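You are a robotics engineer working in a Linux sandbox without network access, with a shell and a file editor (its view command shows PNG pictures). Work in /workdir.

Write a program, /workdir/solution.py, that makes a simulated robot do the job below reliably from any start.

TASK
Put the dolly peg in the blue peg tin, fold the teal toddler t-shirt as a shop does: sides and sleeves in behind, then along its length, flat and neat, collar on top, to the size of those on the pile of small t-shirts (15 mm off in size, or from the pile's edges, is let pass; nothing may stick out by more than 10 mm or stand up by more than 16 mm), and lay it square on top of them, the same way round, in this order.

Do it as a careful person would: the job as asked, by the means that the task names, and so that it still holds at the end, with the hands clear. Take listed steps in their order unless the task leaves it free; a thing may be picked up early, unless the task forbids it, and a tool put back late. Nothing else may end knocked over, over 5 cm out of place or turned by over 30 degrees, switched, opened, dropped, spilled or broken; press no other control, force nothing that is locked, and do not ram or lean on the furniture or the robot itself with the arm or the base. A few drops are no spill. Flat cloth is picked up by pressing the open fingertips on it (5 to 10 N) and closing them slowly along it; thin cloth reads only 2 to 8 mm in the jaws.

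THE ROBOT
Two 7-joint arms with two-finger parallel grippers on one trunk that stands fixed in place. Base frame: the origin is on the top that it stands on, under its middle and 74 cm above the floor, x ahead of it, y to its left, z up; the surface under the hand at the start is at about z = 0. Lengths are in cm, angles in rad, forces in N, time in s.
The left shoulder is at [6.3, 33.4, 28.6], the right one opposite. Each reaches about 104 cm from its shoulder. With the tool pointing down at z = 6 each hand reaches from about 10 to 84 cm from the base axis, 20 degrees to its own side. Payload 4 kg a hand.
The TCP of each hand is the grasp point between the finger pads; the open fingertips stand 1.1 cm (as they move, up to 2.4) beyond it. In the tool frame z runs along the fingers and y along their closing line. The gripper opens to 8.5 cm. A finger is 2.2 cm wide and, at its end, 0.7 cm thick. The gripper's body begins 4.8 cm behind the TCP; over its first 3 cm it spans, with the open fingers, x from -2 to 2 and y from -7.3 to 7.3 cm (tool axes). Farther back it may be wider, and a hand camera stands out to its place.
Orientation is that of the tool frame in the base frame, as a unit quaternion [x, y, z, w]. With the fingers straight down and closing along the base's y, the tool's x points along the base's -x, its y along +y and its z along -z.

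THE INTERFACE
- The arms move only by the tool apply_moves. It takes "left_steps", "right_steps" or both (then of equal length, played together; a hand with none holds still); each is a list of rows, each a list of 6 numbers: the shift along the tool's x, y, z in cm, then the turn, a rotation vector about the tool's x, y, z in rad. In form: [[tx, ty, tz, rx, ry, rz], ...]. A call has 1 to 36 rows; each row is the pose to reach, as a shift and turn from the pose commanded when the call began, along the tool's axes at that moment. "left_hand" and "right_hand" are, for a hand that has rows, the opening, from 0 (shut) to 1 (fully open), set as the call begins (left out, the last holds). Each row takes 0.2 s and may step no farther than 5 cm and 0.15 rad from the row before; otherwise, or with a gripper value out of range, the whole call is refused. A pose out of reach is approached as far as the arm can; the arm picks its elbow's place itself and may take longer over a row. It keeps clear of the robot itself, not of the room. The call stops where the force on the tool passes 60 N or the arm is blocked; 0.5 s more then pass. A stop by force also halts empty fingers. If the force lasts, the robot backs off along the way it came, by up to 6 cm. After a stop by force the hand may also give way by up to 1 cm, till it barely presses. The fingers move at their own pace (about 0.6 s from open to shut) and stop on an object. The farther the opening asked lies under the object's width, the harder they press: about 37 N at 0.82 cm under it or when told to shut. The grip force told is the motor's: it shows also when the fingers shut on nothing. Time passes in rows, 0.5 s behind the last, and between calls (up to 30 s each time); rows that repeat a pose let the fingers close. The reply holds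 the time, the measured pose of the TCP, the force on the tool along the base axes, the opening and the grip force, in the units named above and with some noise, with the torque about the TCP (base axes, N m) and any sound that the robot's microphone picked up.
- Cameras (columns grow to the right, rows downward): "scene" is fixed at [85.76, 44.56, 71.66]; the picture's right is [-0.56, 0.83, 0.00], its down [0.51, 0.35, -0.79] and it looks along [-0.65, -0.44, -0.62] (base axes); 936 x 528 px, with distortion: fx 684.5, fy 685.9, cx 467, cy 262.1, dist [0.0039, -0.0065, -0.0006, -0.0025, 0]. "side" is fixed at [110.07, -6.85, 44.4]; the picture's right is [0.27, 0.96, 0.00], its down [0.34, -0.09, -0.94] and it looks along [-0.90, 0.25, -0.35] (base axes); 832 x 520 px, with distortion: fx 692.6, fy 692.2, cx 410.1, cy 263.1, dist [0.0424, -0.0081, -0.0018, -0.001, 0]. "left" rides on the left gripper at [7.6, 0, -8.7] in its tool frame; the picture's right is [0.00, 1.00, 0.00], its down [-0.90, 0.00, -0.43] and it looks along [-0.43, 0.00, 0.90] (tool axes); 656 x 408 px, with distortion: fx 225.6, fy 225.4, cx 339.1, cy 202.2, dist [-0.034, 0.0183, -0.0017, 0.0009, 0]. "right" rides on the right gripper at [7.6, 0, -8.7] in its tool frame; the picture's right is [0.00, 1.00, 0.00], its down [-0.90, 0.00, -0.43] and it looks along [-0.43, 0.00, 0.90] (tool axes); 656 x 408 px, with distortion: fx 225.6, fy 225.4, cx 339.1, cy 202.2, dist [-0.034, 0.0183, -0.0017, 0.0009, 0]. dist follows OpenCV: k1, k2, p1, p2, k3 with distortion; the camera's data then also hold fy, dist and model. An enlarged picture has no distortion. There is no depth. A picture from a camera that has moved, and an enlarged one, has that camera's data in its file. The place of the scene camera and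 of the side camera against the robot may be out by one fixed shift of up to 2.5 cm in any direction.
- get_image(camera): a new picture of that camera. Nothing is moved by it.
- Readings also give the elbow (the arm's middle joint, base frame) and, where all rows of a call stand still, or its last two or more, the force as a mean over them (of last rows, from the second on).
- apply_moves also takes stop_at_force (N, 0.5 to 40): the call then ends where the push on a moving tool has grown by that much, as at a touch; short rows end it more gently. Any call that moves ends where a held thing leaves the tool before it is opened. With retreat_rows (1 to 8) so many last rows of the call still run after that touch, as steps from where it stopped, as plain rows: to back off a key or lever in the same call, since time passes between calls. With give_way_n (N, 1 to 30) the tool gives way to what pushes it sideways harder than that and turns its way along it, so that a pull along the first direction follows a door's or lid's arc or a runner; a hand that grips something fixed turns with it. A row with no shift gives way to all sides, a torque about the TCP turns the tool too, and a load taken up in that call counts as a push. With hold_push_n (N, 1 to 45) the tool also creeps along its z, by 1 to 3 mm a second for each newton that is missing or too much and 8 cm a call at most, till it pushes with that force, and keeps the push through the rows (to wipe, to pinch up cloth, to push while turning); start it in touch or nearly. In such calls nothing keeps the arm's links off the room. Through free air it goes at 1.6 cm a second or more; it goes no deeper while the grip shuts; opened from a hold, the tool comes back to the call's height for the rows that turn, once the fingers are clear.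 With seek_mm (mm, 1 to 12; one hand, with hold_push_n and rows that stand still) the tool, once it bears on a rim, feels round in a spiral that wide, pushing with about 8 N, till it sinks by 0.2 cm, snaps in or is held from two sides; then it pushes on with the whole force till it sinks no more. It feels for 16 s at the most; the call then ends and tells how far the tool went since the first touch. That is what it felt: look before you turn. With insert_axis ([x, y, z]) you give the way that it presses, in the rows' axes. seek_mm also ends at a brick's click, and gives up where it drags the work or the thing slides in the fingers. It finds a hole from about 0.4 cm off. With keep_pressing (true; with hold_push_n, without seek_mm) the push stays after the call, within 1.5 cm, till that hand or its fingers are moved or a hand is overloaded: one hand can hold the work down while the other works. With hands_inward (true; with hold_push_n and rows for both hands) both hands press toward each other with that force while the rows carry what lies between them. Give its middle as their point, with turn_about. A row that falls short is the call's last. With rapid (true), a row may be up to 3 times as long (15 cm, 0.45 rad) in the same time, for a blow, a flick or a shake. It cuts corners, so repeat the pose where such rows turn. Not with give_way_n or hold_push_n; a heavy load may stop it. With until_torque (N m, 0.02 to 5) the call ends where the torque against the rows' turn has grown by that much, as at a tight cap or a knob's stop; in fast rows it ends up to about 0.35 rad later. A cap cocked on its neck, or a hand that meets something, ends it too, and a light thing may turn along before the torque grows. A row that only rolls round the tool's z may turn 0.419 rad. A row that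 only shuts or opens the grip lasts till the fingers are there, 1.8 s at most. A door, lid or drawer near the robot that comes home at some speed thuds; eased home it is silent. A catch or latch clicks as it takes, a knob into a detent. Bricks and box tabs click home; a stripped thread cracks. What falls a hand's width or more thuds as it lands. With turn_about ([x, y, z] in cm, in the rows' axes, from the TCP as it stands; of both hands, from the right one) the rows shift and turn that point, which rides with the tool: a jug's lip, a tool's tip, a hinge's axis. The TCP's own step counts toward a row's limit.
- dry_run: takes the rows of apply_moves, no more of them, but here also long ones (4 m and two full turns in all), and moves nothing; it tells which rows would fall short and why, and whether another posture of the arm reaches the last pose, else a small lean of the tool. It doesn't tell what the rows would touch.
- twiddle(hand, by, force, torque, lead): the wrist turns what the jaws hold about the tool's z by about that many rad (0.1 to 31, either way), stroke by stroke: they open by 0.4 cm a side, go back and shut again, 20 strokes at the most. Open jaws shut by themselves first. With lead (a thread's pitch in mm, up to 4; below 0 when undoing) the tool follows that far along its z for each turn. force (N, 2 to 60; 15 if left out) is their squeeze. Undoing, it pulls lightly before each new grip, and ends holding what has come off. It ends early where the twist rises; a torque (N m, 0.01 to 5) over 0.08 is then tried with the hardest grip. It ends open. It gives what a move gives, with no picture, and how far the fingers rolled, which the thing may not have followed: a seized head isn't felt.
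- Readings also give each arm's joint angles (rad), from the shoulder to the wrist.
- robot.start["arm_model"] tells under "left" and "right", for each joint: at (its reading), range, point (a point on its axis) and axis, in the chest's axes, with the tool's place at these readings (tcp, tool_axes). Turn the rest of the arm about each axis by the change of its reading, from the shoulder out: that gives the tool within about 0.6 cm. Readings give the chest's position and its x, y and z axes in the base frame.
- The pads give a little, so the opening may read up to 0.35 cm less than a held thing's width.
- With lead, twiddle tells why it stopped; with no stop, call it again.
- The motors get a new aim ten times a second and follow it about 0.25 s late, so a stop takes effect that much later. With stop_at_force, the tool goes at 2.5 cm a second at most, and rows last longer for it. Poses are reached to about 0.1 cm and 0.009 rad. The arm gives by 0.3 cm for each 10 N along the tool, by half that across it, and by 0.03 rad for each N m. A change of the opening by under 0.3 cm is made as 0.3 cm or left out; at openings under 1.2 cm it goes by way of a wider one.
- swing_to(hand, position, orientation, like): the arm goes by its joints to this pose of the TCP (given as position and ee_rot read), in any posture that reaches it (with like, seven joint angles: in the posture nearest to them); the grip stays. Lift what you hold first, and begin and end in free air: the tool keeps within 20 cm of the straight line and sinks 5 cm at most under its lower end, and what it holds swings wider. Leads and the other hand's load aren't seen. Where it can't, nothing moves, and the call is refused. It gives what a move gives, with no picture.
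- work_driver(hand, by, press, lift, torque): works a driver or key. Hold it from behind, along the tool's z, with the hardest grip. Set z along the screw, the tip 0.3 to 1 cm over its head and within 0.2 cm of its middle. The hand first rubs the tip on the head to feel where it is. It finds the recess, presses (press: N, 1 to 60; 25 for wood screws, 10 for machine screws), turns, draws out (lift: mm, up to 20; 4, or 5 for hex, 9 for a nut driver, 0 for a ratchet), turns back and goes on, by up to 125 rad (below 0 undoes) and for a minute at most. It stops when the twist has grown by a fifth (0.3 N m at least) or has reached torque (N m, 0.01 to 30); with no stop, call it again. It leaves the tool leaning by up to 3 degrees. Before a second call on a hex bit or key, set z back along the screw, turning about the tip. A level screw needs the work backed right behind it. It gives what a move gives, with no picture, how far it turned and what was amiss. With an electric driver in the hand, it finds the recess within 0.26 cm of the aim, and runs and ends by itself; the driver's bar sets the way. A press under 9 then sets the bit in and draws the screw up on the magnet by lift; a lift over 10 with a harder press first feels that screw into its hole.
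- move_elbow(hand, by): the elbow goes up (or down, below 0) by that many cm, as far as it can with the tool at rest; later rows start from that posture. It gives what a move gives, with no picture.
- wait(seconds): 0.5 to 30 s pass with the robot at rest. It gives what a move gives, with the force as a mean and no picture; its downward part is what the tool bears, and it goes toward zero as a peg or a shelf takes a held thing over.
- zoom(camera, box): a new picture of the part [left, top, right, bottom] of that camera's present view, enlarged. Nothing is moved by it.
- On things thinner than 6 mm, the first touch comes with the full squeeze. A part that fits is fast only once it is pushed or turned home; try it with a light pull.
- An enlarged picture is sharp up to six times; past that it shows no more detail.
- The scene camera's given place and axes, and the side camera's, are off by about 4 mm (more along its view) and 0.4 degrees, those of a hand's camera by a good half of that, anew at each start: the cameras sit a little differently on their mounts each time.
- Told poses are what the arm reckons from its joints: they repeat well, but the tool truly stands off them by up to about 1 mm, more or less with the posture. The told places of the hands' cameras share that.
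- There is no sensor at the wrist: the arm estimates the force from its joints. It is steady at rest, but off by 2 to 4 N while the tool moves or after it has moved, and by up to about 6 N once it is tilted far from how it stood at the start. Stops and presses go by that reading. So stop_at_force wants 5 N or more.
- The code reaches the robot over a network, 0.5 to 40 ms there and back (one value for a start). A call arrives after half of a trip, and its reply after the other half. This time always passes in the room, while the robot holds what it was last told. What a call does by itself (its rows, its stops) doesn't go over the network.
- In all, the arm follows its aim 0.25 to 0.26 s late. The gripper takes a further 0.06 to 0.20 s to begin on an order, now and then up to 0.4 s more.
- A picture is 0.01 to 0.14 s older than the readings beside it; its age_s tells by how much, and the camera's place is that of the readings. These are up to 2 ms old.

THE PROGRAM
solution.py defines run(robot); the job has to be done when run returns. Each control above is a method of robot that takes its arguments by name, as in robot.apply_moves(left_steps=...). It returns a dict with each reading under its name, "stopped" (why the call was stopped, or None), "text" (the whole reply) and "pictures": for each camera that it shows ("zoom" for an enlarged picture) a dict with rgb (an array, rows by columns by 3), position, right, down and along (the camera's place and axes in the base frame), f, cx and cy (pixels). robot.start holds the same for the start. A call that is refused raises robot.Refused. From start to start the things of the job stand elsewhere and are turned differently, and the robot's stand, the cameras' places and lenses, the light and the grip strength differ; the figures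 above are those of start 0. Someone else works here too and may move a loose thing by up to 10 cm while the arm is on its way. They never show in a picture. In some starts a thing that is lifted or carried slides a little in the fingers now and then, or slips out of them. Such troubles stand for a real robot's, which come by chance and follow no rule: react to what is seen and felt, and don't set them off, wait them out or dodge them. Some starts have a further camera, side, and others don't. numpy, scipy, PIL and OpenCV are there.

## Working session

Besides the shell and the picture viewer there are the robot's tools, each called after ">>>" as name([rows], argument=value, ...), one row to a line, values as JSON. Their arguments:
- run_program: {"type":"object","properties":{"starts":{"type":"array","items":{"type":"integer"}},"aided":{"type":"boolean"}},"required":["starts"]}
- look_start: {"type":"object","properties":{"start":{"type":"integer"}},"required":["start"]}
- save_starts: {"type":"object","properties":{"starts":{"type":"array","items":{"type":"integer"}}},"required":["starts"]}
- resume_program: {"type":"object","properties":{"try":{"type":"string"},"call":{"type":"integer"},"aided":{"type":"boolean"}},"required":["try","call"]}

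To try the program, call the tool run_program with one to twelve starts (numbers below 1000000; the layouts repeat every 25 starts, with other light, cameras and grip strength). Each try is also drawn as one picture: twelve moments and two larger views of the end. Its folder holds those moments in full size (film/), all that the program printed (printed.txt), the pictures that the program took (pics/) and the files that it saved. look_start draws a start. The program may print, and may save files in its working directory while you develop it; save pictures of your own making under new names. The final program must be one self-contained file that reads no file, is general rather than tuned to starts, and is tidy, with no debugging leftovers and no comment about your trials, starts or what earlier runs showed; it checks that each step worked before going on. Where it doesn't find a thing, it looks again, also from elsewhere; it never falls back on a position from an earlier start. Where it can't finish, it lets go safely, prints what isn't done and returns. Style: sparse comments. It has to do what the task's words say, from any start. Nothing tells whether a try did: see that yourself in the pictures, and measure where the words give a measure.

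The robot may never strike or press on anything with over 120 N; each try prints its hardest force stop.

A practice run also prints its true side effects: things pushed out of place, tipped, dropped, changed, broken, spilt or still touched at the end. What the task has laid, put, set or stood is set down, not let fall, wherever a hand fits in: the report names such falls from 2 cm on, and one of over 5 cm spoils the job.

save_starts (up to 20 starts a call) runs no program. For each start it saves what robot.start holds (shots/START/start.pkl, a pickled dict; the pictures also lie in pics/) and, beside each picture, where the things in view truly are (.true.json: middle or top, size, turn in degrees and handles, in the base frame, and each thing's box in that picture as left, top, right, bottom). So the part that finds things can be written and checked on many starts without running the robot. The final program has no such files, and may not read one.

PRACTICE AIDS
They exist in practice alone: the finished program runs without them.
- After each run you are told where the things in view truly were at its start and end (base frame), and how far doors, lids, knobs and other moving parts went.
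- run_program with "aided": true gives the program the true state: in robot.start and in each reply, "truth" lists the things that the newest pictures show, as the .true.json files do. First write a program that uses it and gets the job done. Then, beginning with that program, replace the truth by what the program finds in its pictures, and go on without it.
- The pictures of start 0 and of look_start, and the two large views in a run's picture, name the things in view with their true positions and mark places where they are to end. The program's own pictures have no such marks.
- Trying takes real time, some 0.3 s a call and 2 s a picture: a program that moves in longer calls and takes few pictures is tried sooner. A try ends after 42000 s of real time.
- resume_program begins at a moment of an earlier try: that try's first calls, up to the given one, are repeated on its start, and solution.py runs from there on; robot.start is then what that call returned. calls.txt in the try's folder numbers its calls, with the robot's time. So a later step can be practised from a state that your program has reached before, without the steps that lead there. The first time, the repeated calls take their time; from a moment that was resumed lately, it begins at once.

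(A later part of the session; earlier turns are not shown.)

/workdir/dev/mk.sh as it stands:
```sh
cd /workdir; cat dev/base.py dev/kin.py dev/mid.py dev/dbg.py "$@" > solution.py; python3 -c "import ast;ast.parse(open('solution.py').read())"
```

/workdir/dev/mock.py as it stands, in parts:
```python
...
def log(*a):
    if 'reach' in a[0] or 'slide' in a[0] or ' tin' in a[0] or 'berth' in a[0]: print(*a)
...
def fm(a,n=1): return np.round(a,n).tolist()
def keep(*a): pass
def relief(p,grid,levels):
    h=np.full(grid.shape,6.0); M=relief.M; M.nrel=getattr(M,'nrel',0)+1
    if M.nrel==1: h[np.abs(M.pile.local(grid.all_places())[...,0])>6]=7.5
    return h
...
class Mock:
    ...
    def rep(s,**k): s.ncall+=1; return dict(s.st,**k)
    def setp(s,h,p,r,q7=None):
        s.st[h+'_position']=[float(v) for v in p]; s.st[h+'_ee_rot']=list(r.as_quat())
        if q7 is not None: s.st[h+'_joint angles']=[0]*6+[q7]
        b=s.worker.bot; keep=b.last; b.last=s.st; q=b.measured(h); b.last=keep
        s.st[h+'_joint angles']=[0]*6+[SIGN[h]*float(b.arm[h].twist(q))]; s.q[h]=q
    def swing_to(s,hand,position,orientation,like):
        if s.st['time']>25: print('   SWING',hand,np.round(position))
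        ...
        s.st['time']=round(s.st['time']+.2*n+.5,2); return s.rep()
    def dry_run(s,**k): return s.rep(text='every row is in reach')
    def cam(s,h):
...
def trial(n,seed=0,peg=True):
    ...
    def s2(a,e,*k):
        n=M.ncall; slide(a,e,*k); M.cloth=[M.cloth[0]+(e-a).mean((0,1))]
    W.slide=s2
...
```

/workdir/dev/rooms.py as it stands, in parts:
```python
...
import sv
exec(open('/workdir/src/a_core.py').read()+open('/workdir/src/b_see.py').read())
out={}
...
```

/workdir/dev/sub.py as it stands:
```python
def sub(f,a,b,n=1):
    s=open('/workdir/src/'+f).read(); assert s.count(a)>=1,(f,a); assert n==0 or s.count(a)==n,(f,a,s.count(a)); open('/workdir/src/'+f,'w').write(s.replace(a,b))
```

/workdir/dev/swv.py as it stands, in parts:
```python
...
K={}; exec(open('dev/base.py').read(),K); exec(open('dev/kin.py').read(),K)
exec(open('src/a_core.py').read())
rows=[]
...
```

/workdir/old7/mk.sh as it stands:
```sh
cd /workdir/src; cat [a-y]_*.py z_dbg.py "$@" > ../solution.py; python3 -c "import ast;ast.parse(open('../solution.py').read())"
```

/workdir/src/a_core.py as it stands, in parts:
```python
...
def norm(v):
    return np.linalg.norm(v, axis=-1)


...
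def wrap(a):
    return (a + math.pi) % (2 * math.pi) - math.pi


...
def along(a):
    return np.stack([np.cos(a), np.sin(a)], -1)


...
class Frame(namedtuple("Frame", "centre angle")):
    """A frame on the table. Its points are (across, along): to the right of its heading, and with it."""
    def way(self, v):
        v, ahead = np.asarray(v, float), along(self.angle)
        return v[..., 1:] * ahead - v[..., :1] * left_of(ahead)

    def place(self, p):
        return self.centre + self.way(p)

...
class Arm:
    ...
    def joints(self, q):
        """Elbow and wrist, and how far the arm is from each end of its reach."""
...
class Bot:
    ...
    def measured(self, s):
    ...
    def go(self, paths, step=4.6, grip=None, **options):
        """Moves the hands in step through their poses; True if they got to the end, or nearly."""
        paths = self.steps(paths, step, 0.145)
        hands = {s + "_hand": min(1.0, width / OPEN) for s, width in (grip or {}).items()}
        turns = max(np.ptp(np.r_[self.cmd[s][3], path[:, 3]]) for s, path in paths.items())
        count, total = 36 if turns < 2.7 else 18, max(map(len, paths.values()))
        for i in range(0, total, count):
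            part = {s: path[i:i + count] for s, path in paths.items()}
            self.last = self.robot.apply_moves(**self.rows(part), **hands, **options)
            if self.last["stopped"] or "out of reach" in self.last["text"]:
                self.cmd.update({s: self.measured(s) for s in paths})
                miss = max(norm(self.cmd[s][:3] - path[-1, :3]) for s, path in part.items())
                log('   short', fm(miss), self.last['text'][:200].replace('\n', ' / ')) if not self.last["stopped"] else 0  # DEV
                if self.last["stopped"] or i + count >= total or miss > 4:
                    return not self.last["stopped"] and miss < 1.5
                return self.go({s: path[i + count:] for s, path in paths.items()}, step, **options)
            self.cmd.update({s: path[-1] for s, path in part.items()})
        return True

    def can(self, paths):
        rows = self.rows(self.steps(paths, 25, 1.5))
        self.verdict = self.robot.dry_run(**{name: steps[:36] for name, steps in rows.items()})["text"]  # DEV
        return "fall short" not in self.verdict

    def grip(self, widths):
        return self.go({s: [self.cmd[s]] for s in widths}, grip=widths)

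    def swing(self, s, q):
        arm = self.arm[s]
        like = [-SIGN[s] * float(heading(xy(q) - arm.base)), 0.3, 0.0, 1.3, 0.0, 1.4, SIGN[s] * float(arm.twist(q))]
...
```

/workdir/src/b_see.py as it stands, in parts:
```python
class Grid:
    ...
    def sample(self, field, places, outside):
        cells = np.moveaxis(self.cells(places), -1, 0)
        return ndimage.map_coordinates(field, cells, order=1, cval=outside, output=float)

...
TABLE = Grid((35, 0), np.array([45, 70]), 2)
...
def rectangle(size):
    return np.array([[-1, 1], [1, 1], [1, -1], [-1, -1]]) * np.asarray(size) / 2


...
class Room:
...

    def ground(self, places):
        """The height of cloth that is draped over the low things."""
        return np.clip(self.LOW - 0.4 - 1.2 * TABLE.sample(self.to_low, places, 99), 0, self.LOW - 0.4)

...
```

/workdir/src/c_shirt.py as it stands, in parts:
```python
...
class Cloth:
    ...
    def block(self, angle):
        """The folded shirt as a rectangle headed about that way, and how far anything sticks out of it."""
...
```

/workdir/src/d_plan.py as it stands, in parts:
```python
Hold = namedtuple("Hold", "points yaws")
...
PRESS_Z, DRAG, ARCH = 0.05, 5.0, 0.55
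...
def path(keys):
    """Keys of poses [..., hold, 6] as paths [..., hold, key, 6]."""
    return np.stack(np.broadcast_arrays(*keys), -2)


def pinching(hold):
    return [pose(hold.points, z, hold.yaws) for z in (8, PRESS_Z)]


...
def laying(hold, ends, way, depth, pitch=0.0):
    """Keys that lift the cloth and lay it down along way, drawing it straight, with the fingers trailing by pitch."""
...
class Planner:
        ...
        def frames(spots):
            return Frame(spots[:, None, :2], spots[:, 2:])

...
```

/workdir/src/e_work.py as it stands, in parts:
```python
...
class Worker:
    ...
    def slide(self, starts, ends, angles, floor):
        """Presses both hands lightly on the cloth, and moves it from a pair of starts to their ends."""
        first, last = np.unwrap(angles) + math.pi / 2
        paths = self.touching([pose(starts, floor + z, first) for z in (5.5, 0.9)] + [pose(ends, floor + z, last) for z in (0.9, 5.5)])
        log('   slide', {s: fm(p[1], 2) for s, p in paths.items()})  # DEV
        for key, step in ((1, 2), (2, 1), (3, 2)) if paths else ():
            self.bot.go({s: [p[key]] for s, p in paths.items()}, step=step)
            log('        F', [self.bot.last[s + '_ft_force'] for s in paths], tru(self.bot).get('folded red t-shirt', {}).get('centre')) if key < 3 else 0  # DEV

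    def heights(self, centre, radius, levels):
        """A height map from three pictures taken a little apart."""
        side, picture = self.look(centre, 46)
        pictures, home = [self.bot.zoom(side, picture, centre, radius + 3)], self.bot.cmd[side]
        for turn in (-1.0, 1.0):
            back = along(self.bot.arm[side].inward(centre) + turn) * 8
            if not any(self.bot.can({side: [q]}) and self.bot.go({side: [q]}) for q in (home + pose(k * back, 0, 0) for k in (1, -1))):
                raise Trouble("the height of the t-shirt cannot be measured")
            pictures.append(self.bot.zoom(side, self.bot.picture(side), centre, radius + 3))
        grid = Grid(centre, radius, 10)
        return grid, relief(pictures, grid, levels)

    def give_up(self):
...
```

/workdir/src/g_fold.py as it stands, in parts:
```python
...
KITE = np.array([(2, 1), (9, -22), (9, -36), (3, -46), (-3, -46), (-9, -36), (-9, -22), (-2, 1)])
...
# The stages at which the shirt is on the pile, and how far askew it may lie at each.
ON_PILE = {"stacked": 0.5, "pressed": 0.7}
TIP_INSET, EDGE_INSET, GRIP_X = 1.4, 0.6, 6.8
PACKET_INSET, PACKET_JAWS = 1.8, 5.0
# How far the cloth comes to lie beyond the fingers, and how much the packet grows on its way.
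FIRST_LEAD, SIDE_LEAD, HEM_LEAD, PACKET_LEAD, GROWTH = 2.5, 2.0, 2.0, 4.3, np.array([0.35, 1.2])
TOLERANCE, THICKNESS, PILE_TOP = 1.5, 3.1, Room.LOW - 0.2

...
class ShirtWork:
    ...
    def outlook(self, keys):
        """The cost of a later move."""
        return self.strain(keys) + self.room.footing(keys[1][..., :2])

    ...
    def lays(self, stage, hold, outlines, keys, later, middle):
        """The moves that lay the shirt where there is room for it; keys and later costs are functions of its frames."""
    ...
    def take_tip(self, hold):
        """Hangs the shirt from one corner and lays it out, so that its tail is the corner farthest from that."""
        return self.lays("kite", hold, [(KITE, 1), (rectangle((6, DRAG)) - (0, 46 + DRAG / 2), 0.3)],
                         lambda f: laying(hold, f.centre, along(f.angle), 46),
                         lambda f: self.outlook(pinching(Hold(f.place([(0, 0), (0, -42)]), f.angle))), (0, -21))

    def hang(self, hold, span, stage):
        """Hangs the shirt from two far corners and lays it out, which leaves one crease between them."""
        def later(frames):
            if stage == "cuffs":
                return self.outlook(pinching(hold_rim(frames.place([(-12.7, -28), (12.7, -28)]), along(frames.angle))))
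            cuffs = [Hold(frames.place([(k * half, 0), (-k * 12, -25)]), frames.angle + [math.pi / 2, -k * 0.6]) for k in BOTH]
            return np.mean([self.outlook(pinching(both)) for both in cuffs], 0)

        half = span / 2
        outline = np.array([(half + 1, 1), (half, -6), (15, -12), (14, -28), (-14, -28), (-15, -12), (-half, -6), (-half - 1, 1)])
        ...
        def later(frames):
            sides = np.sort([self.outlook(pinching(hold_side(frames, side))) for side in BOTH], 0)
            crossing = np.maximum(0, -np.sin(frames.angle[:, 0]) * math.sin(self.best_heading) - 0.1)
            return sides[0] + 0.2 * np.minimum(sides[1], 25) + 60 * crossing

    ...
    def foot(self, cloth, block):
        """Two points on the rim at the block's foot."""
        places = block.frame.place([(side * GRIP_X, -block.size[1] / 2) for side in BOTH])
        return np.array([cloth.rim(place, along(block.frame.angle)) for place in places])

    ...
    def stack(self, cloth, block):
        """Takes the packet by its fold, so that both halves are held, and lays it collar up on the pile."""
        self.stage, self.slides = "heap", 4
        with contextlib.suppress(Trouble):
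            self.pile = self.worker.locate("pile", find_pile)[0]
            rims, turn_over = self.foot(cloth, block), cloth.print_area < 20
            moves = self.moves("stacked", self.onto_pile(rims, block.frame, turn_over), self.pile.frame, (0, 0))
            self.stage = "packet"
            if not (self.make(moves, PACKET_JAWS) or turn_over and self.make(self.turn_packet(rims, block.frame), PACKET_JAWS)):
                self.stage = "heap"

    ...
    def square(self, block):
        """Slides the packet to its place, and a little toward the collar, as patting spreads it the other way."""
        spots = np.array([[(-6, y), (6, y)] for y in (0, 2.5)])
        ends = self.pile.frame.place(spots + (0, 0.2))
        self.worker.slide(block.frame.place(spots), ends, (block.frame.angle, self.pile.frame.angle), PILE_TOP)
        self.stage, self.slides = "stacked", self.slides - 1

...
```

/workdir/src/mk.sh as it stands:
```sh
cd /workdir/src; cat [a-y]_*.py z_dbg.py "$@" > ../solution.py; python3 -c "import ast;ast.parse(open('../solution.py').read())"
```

```bash
cd /workdir; cat > /tmp/ed.py <<'E'
exec(open('dev/sub.py').read())
sub('src/a_core.py','''            self.cmd.update({s: path[-1] for s, path in part.items()})
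        return True
''','''            self.cmd.update({s: path[-1] for s, path in part.items()})
            for s in paths if i + count < total else ():
                self.raise_elbow(s)
        return True

    def raise_elbow(self, s):
        """On a long way the elbow drifts aside, toward the post or the other arm; this brings it back up."""
        sag = self.arm[s].joints(self.cmd[s])[0][2] - self.last[s + "_elbow"][2]
        if sag > 2.5:
            with contextlib.suppress(self.robot.Refused):
                self.last = self.robot.move_elbow(hand=s, by=float(sag))
            log('        elbow', s, fm(sag), fm(self.arm[s].joints(self.cmd[s])[0][2] - self.last[s + "_elbow"][2]), 'z', fm(self.cmd[s][2]), 'miss', fm(norm((self.measured(s) - self.cmd[s])[:3]), 2), self.last["stopped"])  # DEV
''')
sub('src/e_work.py','''        """A height map from three pictures taken a little apart."""''','''        """A map of heights over the table, from three pictures taken a little apart."""''')
sub('src/e_work.py','''        return grid, relief(pictures, grid, levels)
''','''        table = relief(pictures, grid, np.arange(-2, 2, 0.1))
        return grid, relief(pictures, grid, levels) - (np.nanmedian(table) if np.isfinite(table).any() else 0)
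''')
sub('src/g_fold.py','''        return self.lays("kite", hold, [(KITE, 1), (rectangle((6, DRAG)) - (0, 46 + DRAG / 2), 0.3)],
                         lambda f: laying(hold, f.centre, along(f.angle), 46),
                         lambda f: self.outlook(pinching(Hold(f.place([(0, 0), (0, -42)]), f.angle))), (0, -21))
''','''        def later(frames):
            both_ends = Hold(frames.place([(0, 0), (0, -42)]), frames.angle)
            return self.outlook(pinching(both_ends)) + self.room.brink(frames.place([(0, -48 - DRAG)]))

        outlines = [(KITE, 1), (rectangle((6, DRAG)) - (0, 46 + DRAG / 2), 0.3)]
        return self.lays("kite", hold, outlines, lambda f: laying(hold, f.centre, along(f.angle), 46), later, (0, -21))
''')
sub('src/b_see.py','''    def ground(self, places):''','''    def brink(self, points):
        """How bad it is to hang the cloth over these points, given that it may slip out of the fingers."""
        return 0.15 * (np.maximum(0, 12 - TABLE.sample(self.inside, points, -20)) ** 2).sum(-1)

    def ground(self, places):''')
sub('src/g_fold.py','''ON_PILE = {"stacked": 0.5, "pressed": 0.7}''','''ON_PILE = {"stacked": 0.65, "pressed": 0.85}''')
sub('src/g_fold.py','2.5, 2.0, 2.0, 4.3, np','2.5, 2.0, 2.0, 4.9, np')
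sub('src/g_fold.py','''self.stage, self.slides = "heap", 4''','''self.stage, self.slides = "heap", 6''')
sub('src/g_fold.py','''        """Slides the packet to its place, and a little toward the collar, as patting spreads it the other way."""
        spots = np.array([[(-6, y), (6, y)] for y in (0, 2.5)])
        ends = self.pile.frame.place(spots + (0, 0.2))
        self.worker.slide(block.frame.place(spots), ends, (block.frame.angle, self.pile.frame.angle), PILE_TOP)
''','''        """Slides the packet to its place. The fingers go farther than it has to, as its layers give."""
        now, spots = block.frame, np.array([[(-6, y), (6, y)] for y in (0, 2.5)])
        shift, turn = self.pile.frame.place((0, PAT_CREEP)) - now.centre, wrap(self.pile.frame.angle - now.angle)
        goal = Frame(now.centre + 1.5 * shift, now.angle + 1.3 * turn)
        self.worker.slide(now.place(spots), goal.place(spots), (now.angle, goal.angle), PILE_TOP)
''')
sub('src/g_fold.py','''# How far the cloth comes to lie beyond the fingers, and how much the packet grows on its way.
FIRST_LEAD, SIDE_LEAD, HEM_LEAD, PACKET_LEAD, GROWTH = 2.5, 2.0, 2.0, 4.9, np.array([0.35, 1.2])
''','''# How far the cloth comes to lie beyond the fingers.
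FIRST_LEAD, SIDE_LEAD, HEM_LEAD, PACKET_LEAD = 2.5, 2.0, 2.0, 4.9
# How much the packet grows on its way, and how far patting moves it toward its foot.
GROWTH, PAT_CREEP = np.array([0.35, 1.2]), 0.3
''')
sub('src/e_work.py','''        first, last = np.unwrap(angles) + math.pi / 2
''','''        first, last = np.add(angles, math.pi / 2)
''')
E
python3 /tmp/ed.py; sed -n 120,200p dev/mock.py; cat dev/mockall.sh; cat dev/seq.sh
```

```text
                i=int(np.argmin(np.abs(np.ravel(frames.angle)-m.frame.angle)))
                got[id(m)]=(middle,'' if np.ndim(costs)==0 else f'(ground {self.parts[1][i]-self.parts[2][i]-self.parts[3][i]:.0f} own {self.parts[2][i]:.0f} later {self.parts[3][i]:.0f})',m.cost-(costs[i] if np.ndim(costs) else 0))
            return r
        def make(self,moves,*a):
            ok=super().make(moves,*a); r=got['r']; t=time.time()-got.get('t',t0); 
            if not ok: return ok
            got['t']=time.time(); stage=r.stage; middle,parts,own=got[id(r)]
            f=Frame(r.frame.centre-r.frame.way(middle),self.angle); M.print=None; M.cz=.5; w=self.width/2
            print(f'  {stage:7s} {own:5.1f} {parts} at {f.centre.round()} {math.degrees(f.angle):4.0f} hands {r.hands} pinch lean {norm(r.poses[1,r.hands,4:]).round(2)} max {norm(r.poses[:,r.hands,4:]).max(0).round(2)} end {norm(r.poses[-2,r.hands,4:]).round(2)} {t:.1f}s')
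            if stage=='kite': M.cloth=[f.place([(0,1),(8,-24),(7,-35),(0,-44),(-7,-35),(-9,-22)])]
            if stage in('hung','cuffs'):
                self.hung+=1
                if stage=='hung':
                    k=rng.choice([-1,1]); a,b=CUFF*(k,1),HEM*(-k,1); nrm=unit(left_of(b-a))*rng.choice([-1,1]); cr=Crease(heading(nrm),a@nrm)
                    g=Frame(0,f.angle+math.pi/2-heading(nrm)); M.cloth=layers(Frame(f.centre-g.way((a+b)/2),g.angle),cr)
                else: M.cloth=layers(Frame(f.place([0,-9.7]),f.angle),Crease(math.pi/2,9.7))
            if stage=='open':
                M.cloth=[f.place(PATTERN)]
                if rng.random()<.5: M.print=f.place(rectangle((10,7))+(0,4))
            if stage=='side':
                M.cloth=layers(f,side_crease(-np.sign(middle[0]),w))
            if stage=='strip': M.cloth=[f.place(np.clip(PATTERN,(-w,-99),(w,99)))]
            if stage=='packet' and tuple(middle)==(0,0):
                w,L=self.size*(.5,1); g=Frame(f.place([0,L/2-19.8]),f.angle); M.cloth=[g.place(np.clip(PATTERN,(-w,19.8-L),(w,99)))]; M.cz=1; M.print=g.place(rectangle((10,7))+(0,4))
            elif stage=='packet':
                g=Frame(f.place([0,38.3/2-19.8]),f.angle); M.cloth=[g.place(np.clip(PATTERN,(-w,19.8-self.length-1.7),(w,99)))]; M.cz=1
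            if stage=='stacked':
                w,L=self.size*(.5,1); g=Frame(f.place([0,L/2-19.8]),f.angle); M.cloth=[g.place(np.clip(PATTERN,(-w,19.8-L),(w,99)))]; M.cz=5.3; M.print=g.place(rectangle((10,7))+(0,4)); M.cloth=[M.cloth[0]+(1,-1)]
            im=np.zeros(TABLE.shape+(3,),np.uint8)
            for poly,z,col in M.polys(): im[TABLE.filled(poly)]=col[::-1]
            im[self.room.to_posts<0]=255
            for h,col in zip(r.hands,[[(0,255,255),(255,0,255)][h] for h in r.hands]):
                cv2.polylines(im,[TABLE.cells(r.poses[:,h,:2])[:,::-1].astype(np.int32)],False,col,1)
            im=im[10:,40:240].copy(); cv2.putText(im,f'{n} {stage} {r.cost:.0f}',(2,14),0,.5,(255,255,255),1); ims.append(im)
            if len(ims)>13: raise Trouble('too many')
            return ok
    try:
        shots=W.survey()
        if peg: PegWork(W).run(shots)
        else: M.peg=M.tin; W.locate('tin',find_tin)
        T=TinWork(PegWork(W)); mv=T.move
        def mv2(r):
            M.tinpath=[]; mv(r); im=np.zeros(TABLE.shape+(3,),np.uint8)
            for poly,z,col in M.polys(): im[TABLE.filled(poly)]=col[::-1]
            im[W.room.to_posts<0]=255
            for f,z in M.tinpath[::3]: cv2.polylines(im,[TABLE.cells(f.place(rectangle((8,15))))[:,::-1].astype(np.int32)],True,(0,0,255) if z>3.5 else (0,255,255),1)
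            im=im[10:,20:220].copy(); cv2.putText(im,f'{n} tin',(2,14),0,.5,(255,255,255),1); ims.append(im)
        T.move=mv2
        if 'tinonly' in sys.argv:
            t=time.time(); T.set_aside(); print('   cpu',time.time()-t); M.cloth=[M.pile.place(rectangle((18,20)))]; M.cz=6; T.put_back()
        else: SW(W,T,shots).run()
        res='done'
    except Trouble as e: res=f'TROUBLE {e}'
    print(n,res,'calls',M.ncall,'sim',round(M.st['time']),'cpu',round(time.time()-t0),flush=True)
    return ims
if __name__=='__main__':
    L=[int(a) for a in sys.argv[2].split(',')] if len(sys.argv)>2 and sys.argv[2]!='all' else list(ROOMS)
    for n in L:
        print('layout',n); ims=trial(n,n,'nopeg' not in sys.argv); ims=(ims+[np.zeros((170,200,3),np.uint8)]*10)[:10]
        cv2.imwrite(f'/workdir/v/m{n}.png',np.hstack(ims))
cd /workdir; export OMP_NUM_THREADS=1 OPENBLAS_NUM_THREADS=1
python3 dev/mock.py x ${1:-0,1,2,3,4,5,6,7,8,9,10,11} $3 $4 > /tmp/ma.txt 2>&1 &
python3 dev/mock.py x ${2:-12,13,14,15,16,17,19,20,21,22,23,24} $3 $4 > /tmp/mb.txt 2>&1; wait
cd /workdir; for d in $(ls -d runs/$1_start* | sort -t t -k3 -n); do echo -n "${d##*start}: "; grep -E "^MOVE|NO ROUTE|pinch False|carry False|^end|Error" $d/log.txt | sed -E 's/.*pinch False.*/(p!)/; s/.*carry False.*/(c!)/; s/MOVE //; s/ +NO ROUTE.*/NR/' | tr '\n' ' '; tail -1 $d/printed.txt | cut -c1-60; doneTraceback (most recent call last):
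  File "/tmp/ed.py", line 2, in <module>
    sub('src/a_core.py','''            self.cmd.update({s: path[-1] for s, path in part.items()})
    ~~~^^^^^^^^^^^^^^^^^^^^^^^^^^^^^^^^^^^^^^^^^^^^^^^^^^^^^^^^^^^^^^^^^^^^^^^^^^^^^^^^^^^^^^^^^^
            return True
            ^^^^^^^^^^^
    ...<11 lines>...
                log('        elbow', s, fm(sag), fm(self.arm[s].joints(self.cmd[s])[0][2] - self.last[s + "_elbow"][2]), 'z', fm(self.cmd[s][2]), 'miss', fm(norm((self.measured(s) - self.cmd[s])[:3]), 2), self.last["stopped"])  # DEV
                ^^^^^^^^^^^^^^^^^^^^^^^^^^^^^^^^^^^^^^^^^^^^^^^^^^^^^^^^^^^^^^^^^^^^^^^^^^^^^^^^^^^^^^^^^^^^^^^^^^^^^^^^^^^^^^^^^^^^^^^^^^^^^^^^^^^^^^^^^^^^^^^^^^^^^^^^^^^^^^^^^^^^^^^^^^^^^^^^^^^^^^^^^^^^^^^^^^^^^^^^^^^^^^^^^^^^^^^^^
    ''')
    ^^^^
  File "<string>", line 2, in sub
FileNotFoundError: [Errno 2] No such file or directory: '/workdir/src/src/a_core.py'
```

```bash
cd /workdir; sed -i "s/sub('src\//sub('/" /tmp/ed.py; python3 /tmp/ed.py; python3 - <<'E'
s=open('dev/mock.py').read()
s=s.replace("def relief(p,grid,levels):\n","def relief(p,grid,levels):\n    if levels[0]<0: return np.zeros(grid.shape)\n")
s=s.replace("    def dry_run(s,**k)","    def move_elbow(s,hand,by): return s.rep()\n    def dry_run(s,**k)")
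s=s.replace("s.q[h]=q\n","s.q[h]=q; s.st[h+'_elbow']=b.arm[h].joints(q)[0].tolist()\n")
s=s.replace("M.cloth[0]+(e-a).mean((0,1))","M.cloth[0]+(e-a).mean((0,1))*.55")
s=s.replace("""            if stage=='kite': M.cloth""","""            if stage=='kite': print('      brink',TABLE.sample(self.room.inside,r.poses[2:,r.hands[0],:2],-20).min().round(1))
            if stage=='kite': M.cloth""")
open('dev/mock.py','w').write(s)
E
cp /tmp/ma.txt /tmp/ma0.txt; cp /tmp/mb.txt /tmp/mb0.txt; timeout 570 sh dev/mockall.sh 0,1,3,5,7 10,11,13,16,19 nopeg; cat /tmp/ma.txt /tmp/mb.txt | grep -E "layout|kite|brink|hung|done|TROUB|Error|FAULT" | cut -c1-150
```

```text
layout 0
  kite      1.1 (ground 0 own 2 later 0) at [58.  7.]    6 hands (1,) pinch lean [0.08] max [0.22] end [0.] 9.6s
      brink 4.6
  hung      0.2 (ground 1 own 0 later 0) at [21. 16.]  156 hands (1, 0) pinch lean [0.01 0.  ] max [0.14 0.07] end [0.02 0.06] 9.6s
0 done calls 236 sim 343 cpu 77
layout 1
  kite      0.4 (ground 0 own 0 later 0) at [45. 19.]   49 hands (0,) pinch lean [0.] max [0.26] end [0.] 10.8s
      brink 16.9
  hung      0.7 (ground 1 own 0 later 0) at [38.  2.]  312 hands (1, 0) pinch lean [0.08 0.  ] max [0.32 0.29] end [0. 0.] 9.1s
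1 done calls 238 sim 316 cpu 82
layout 3
  kite      1.2 (ground 1 own 1 later 0) at [63.  2.]  345 hands (1,) pinch lean [0.1] max [0.23] end [0.] 8.8s
      brink 5.8
  hung      0.3 (ground 2 own 0 later 0) at [31. -0.]  293 hands (1, 0) pinch lean [0.01 0.02] max [0.17 0.15] end [0.02 0.  ] 9.9s
3 done calls 235 sim 350 cpu 81
layout 5
  kite      0.4 (ground 3 own 0 later 1) at [-0. 17.]  163 hands (1,) pinch lean [0.01] max [0.34] end [0.] 8.8s
      brink 8.4
  hung      0.6 (ground 6 own 0 later 1) at [26. -4.]  217 hands (0, 1) pinch lean [0.01 0.  ] max [0.16 0.29] end [0.12 0.  ] 9.7s
5 done calls 237 sim 354 cpu 79
layout 7
  kite      0.9 (ground 0 own 1 later 0) at [57.  1.]  348 hands (1,) pinch lean [0.07] max [0.22] end [0.] 7.9s
      brink 4.9
  hung      1.0 (ground 7 own 0 later 0) at [24. -2.]  230 hands (1, 0) pinch lean [0.   0.02] max [0.36 0.37] end [0.   0.12] 9.1s
7 done calls 234 sim 346 cpu 78
layout 10
  kite      0.4 (ground 1 own 0 later 3) at [ 1. 13.]  167 hands (1,) pinch lean [0.02] max [0.35] end [0.04] 8.0s
      brink 7.9
  hung      1.3 (ground 5 own 1 later 0) at [23. -2.]  232 hands (0, 1) pinch lean [0.   0.03] max [0.42 0.36] end [0.13 0.  ] 9.2s
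10 done calls 237 sim 357 cpu 76
layout 11
  kite      0.8 (ground 0 own 1 later 0) at [ 59. -14.]  342 hands (0,) pinch lean [0.] max [0.22] end [0.04] 8.0s
      brink 4.9
  hung      0.3 (ground 0 own 0 later 0) at [43.  3.]   46 hands (0, 1) pinch lean [0.01 0.  ] max [0.09 0.24] end [0. 0.] 9.6s
11 done calls 236 sim 367 cpu 80
layout 13
  kite      0.5 (ground 0 own 0 later 0) at [59. -0.]    6 hands (0,) pinch lean [0.01] max [0.22] end [0.] 6.0s
      brink 5.3
  hung      0.2 (ground 0 own 0 later 0) at [39.  7.]   65 hands (0, 1) pinch lean [0.   0.01] max [0.11 0.07] end [0.11 0.  ] 10.3s
13 done calls 179 sim 264 cpu 77
layout 16
  kite      1.1 (ground 1 own 3 later 0) at [ 5. 17.]  164 hands (1,) pinch lean [0.07] max [0.39] end [0.01] 8.6s
      brink 10.4
  hung      1.1 (ground 4 own 1 later 2) at [13. 27.]  152 hands (0, 1) pinch lean [0. 0.] max [0.16 0.2 ] end [0.16 0.2 ] 9.4s
  kite      1.0 (ground 1 own 0 later 0) at [ 3. 17.]  164 hands (0,) pinch lean [0.01] max [0.34] end [0.31] 12.7s
      brink 4.6
  hung      1.6 (ground 4 own 1 later 0) at [25.  2.]  241 hands (0, 1) pinch lean [0.02 0.  ] max [0.5  0.53] end [0.15 0.  ] 9.4s
16 done calls 264 sim 407 cpu 98
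layout 19
  kite      0.6 (ground 0 own 0 later 0) at [55. -9.]  330 hands (1,) pinch lean [0.01] max [0.24] end [0.] 5.5s
      brink 4.7
  hung      1.8 (ground 1 own 1 later 0) at [24. -0.]  236 hands (0, 1) pinch lean [0.06 0.  ] max [0.48 0.42] end [0.13 0.  ] 9.5s
19 done calls 178 sim 261 cpu 74
```

```bash
cd /workdir; cat src/v2.txt; sh src/mk.sh e9.py v2.txt; python3 -m pyflakes solution.py 2>/dev/null | head
```

```text
LIMIT=(28,5600)
```

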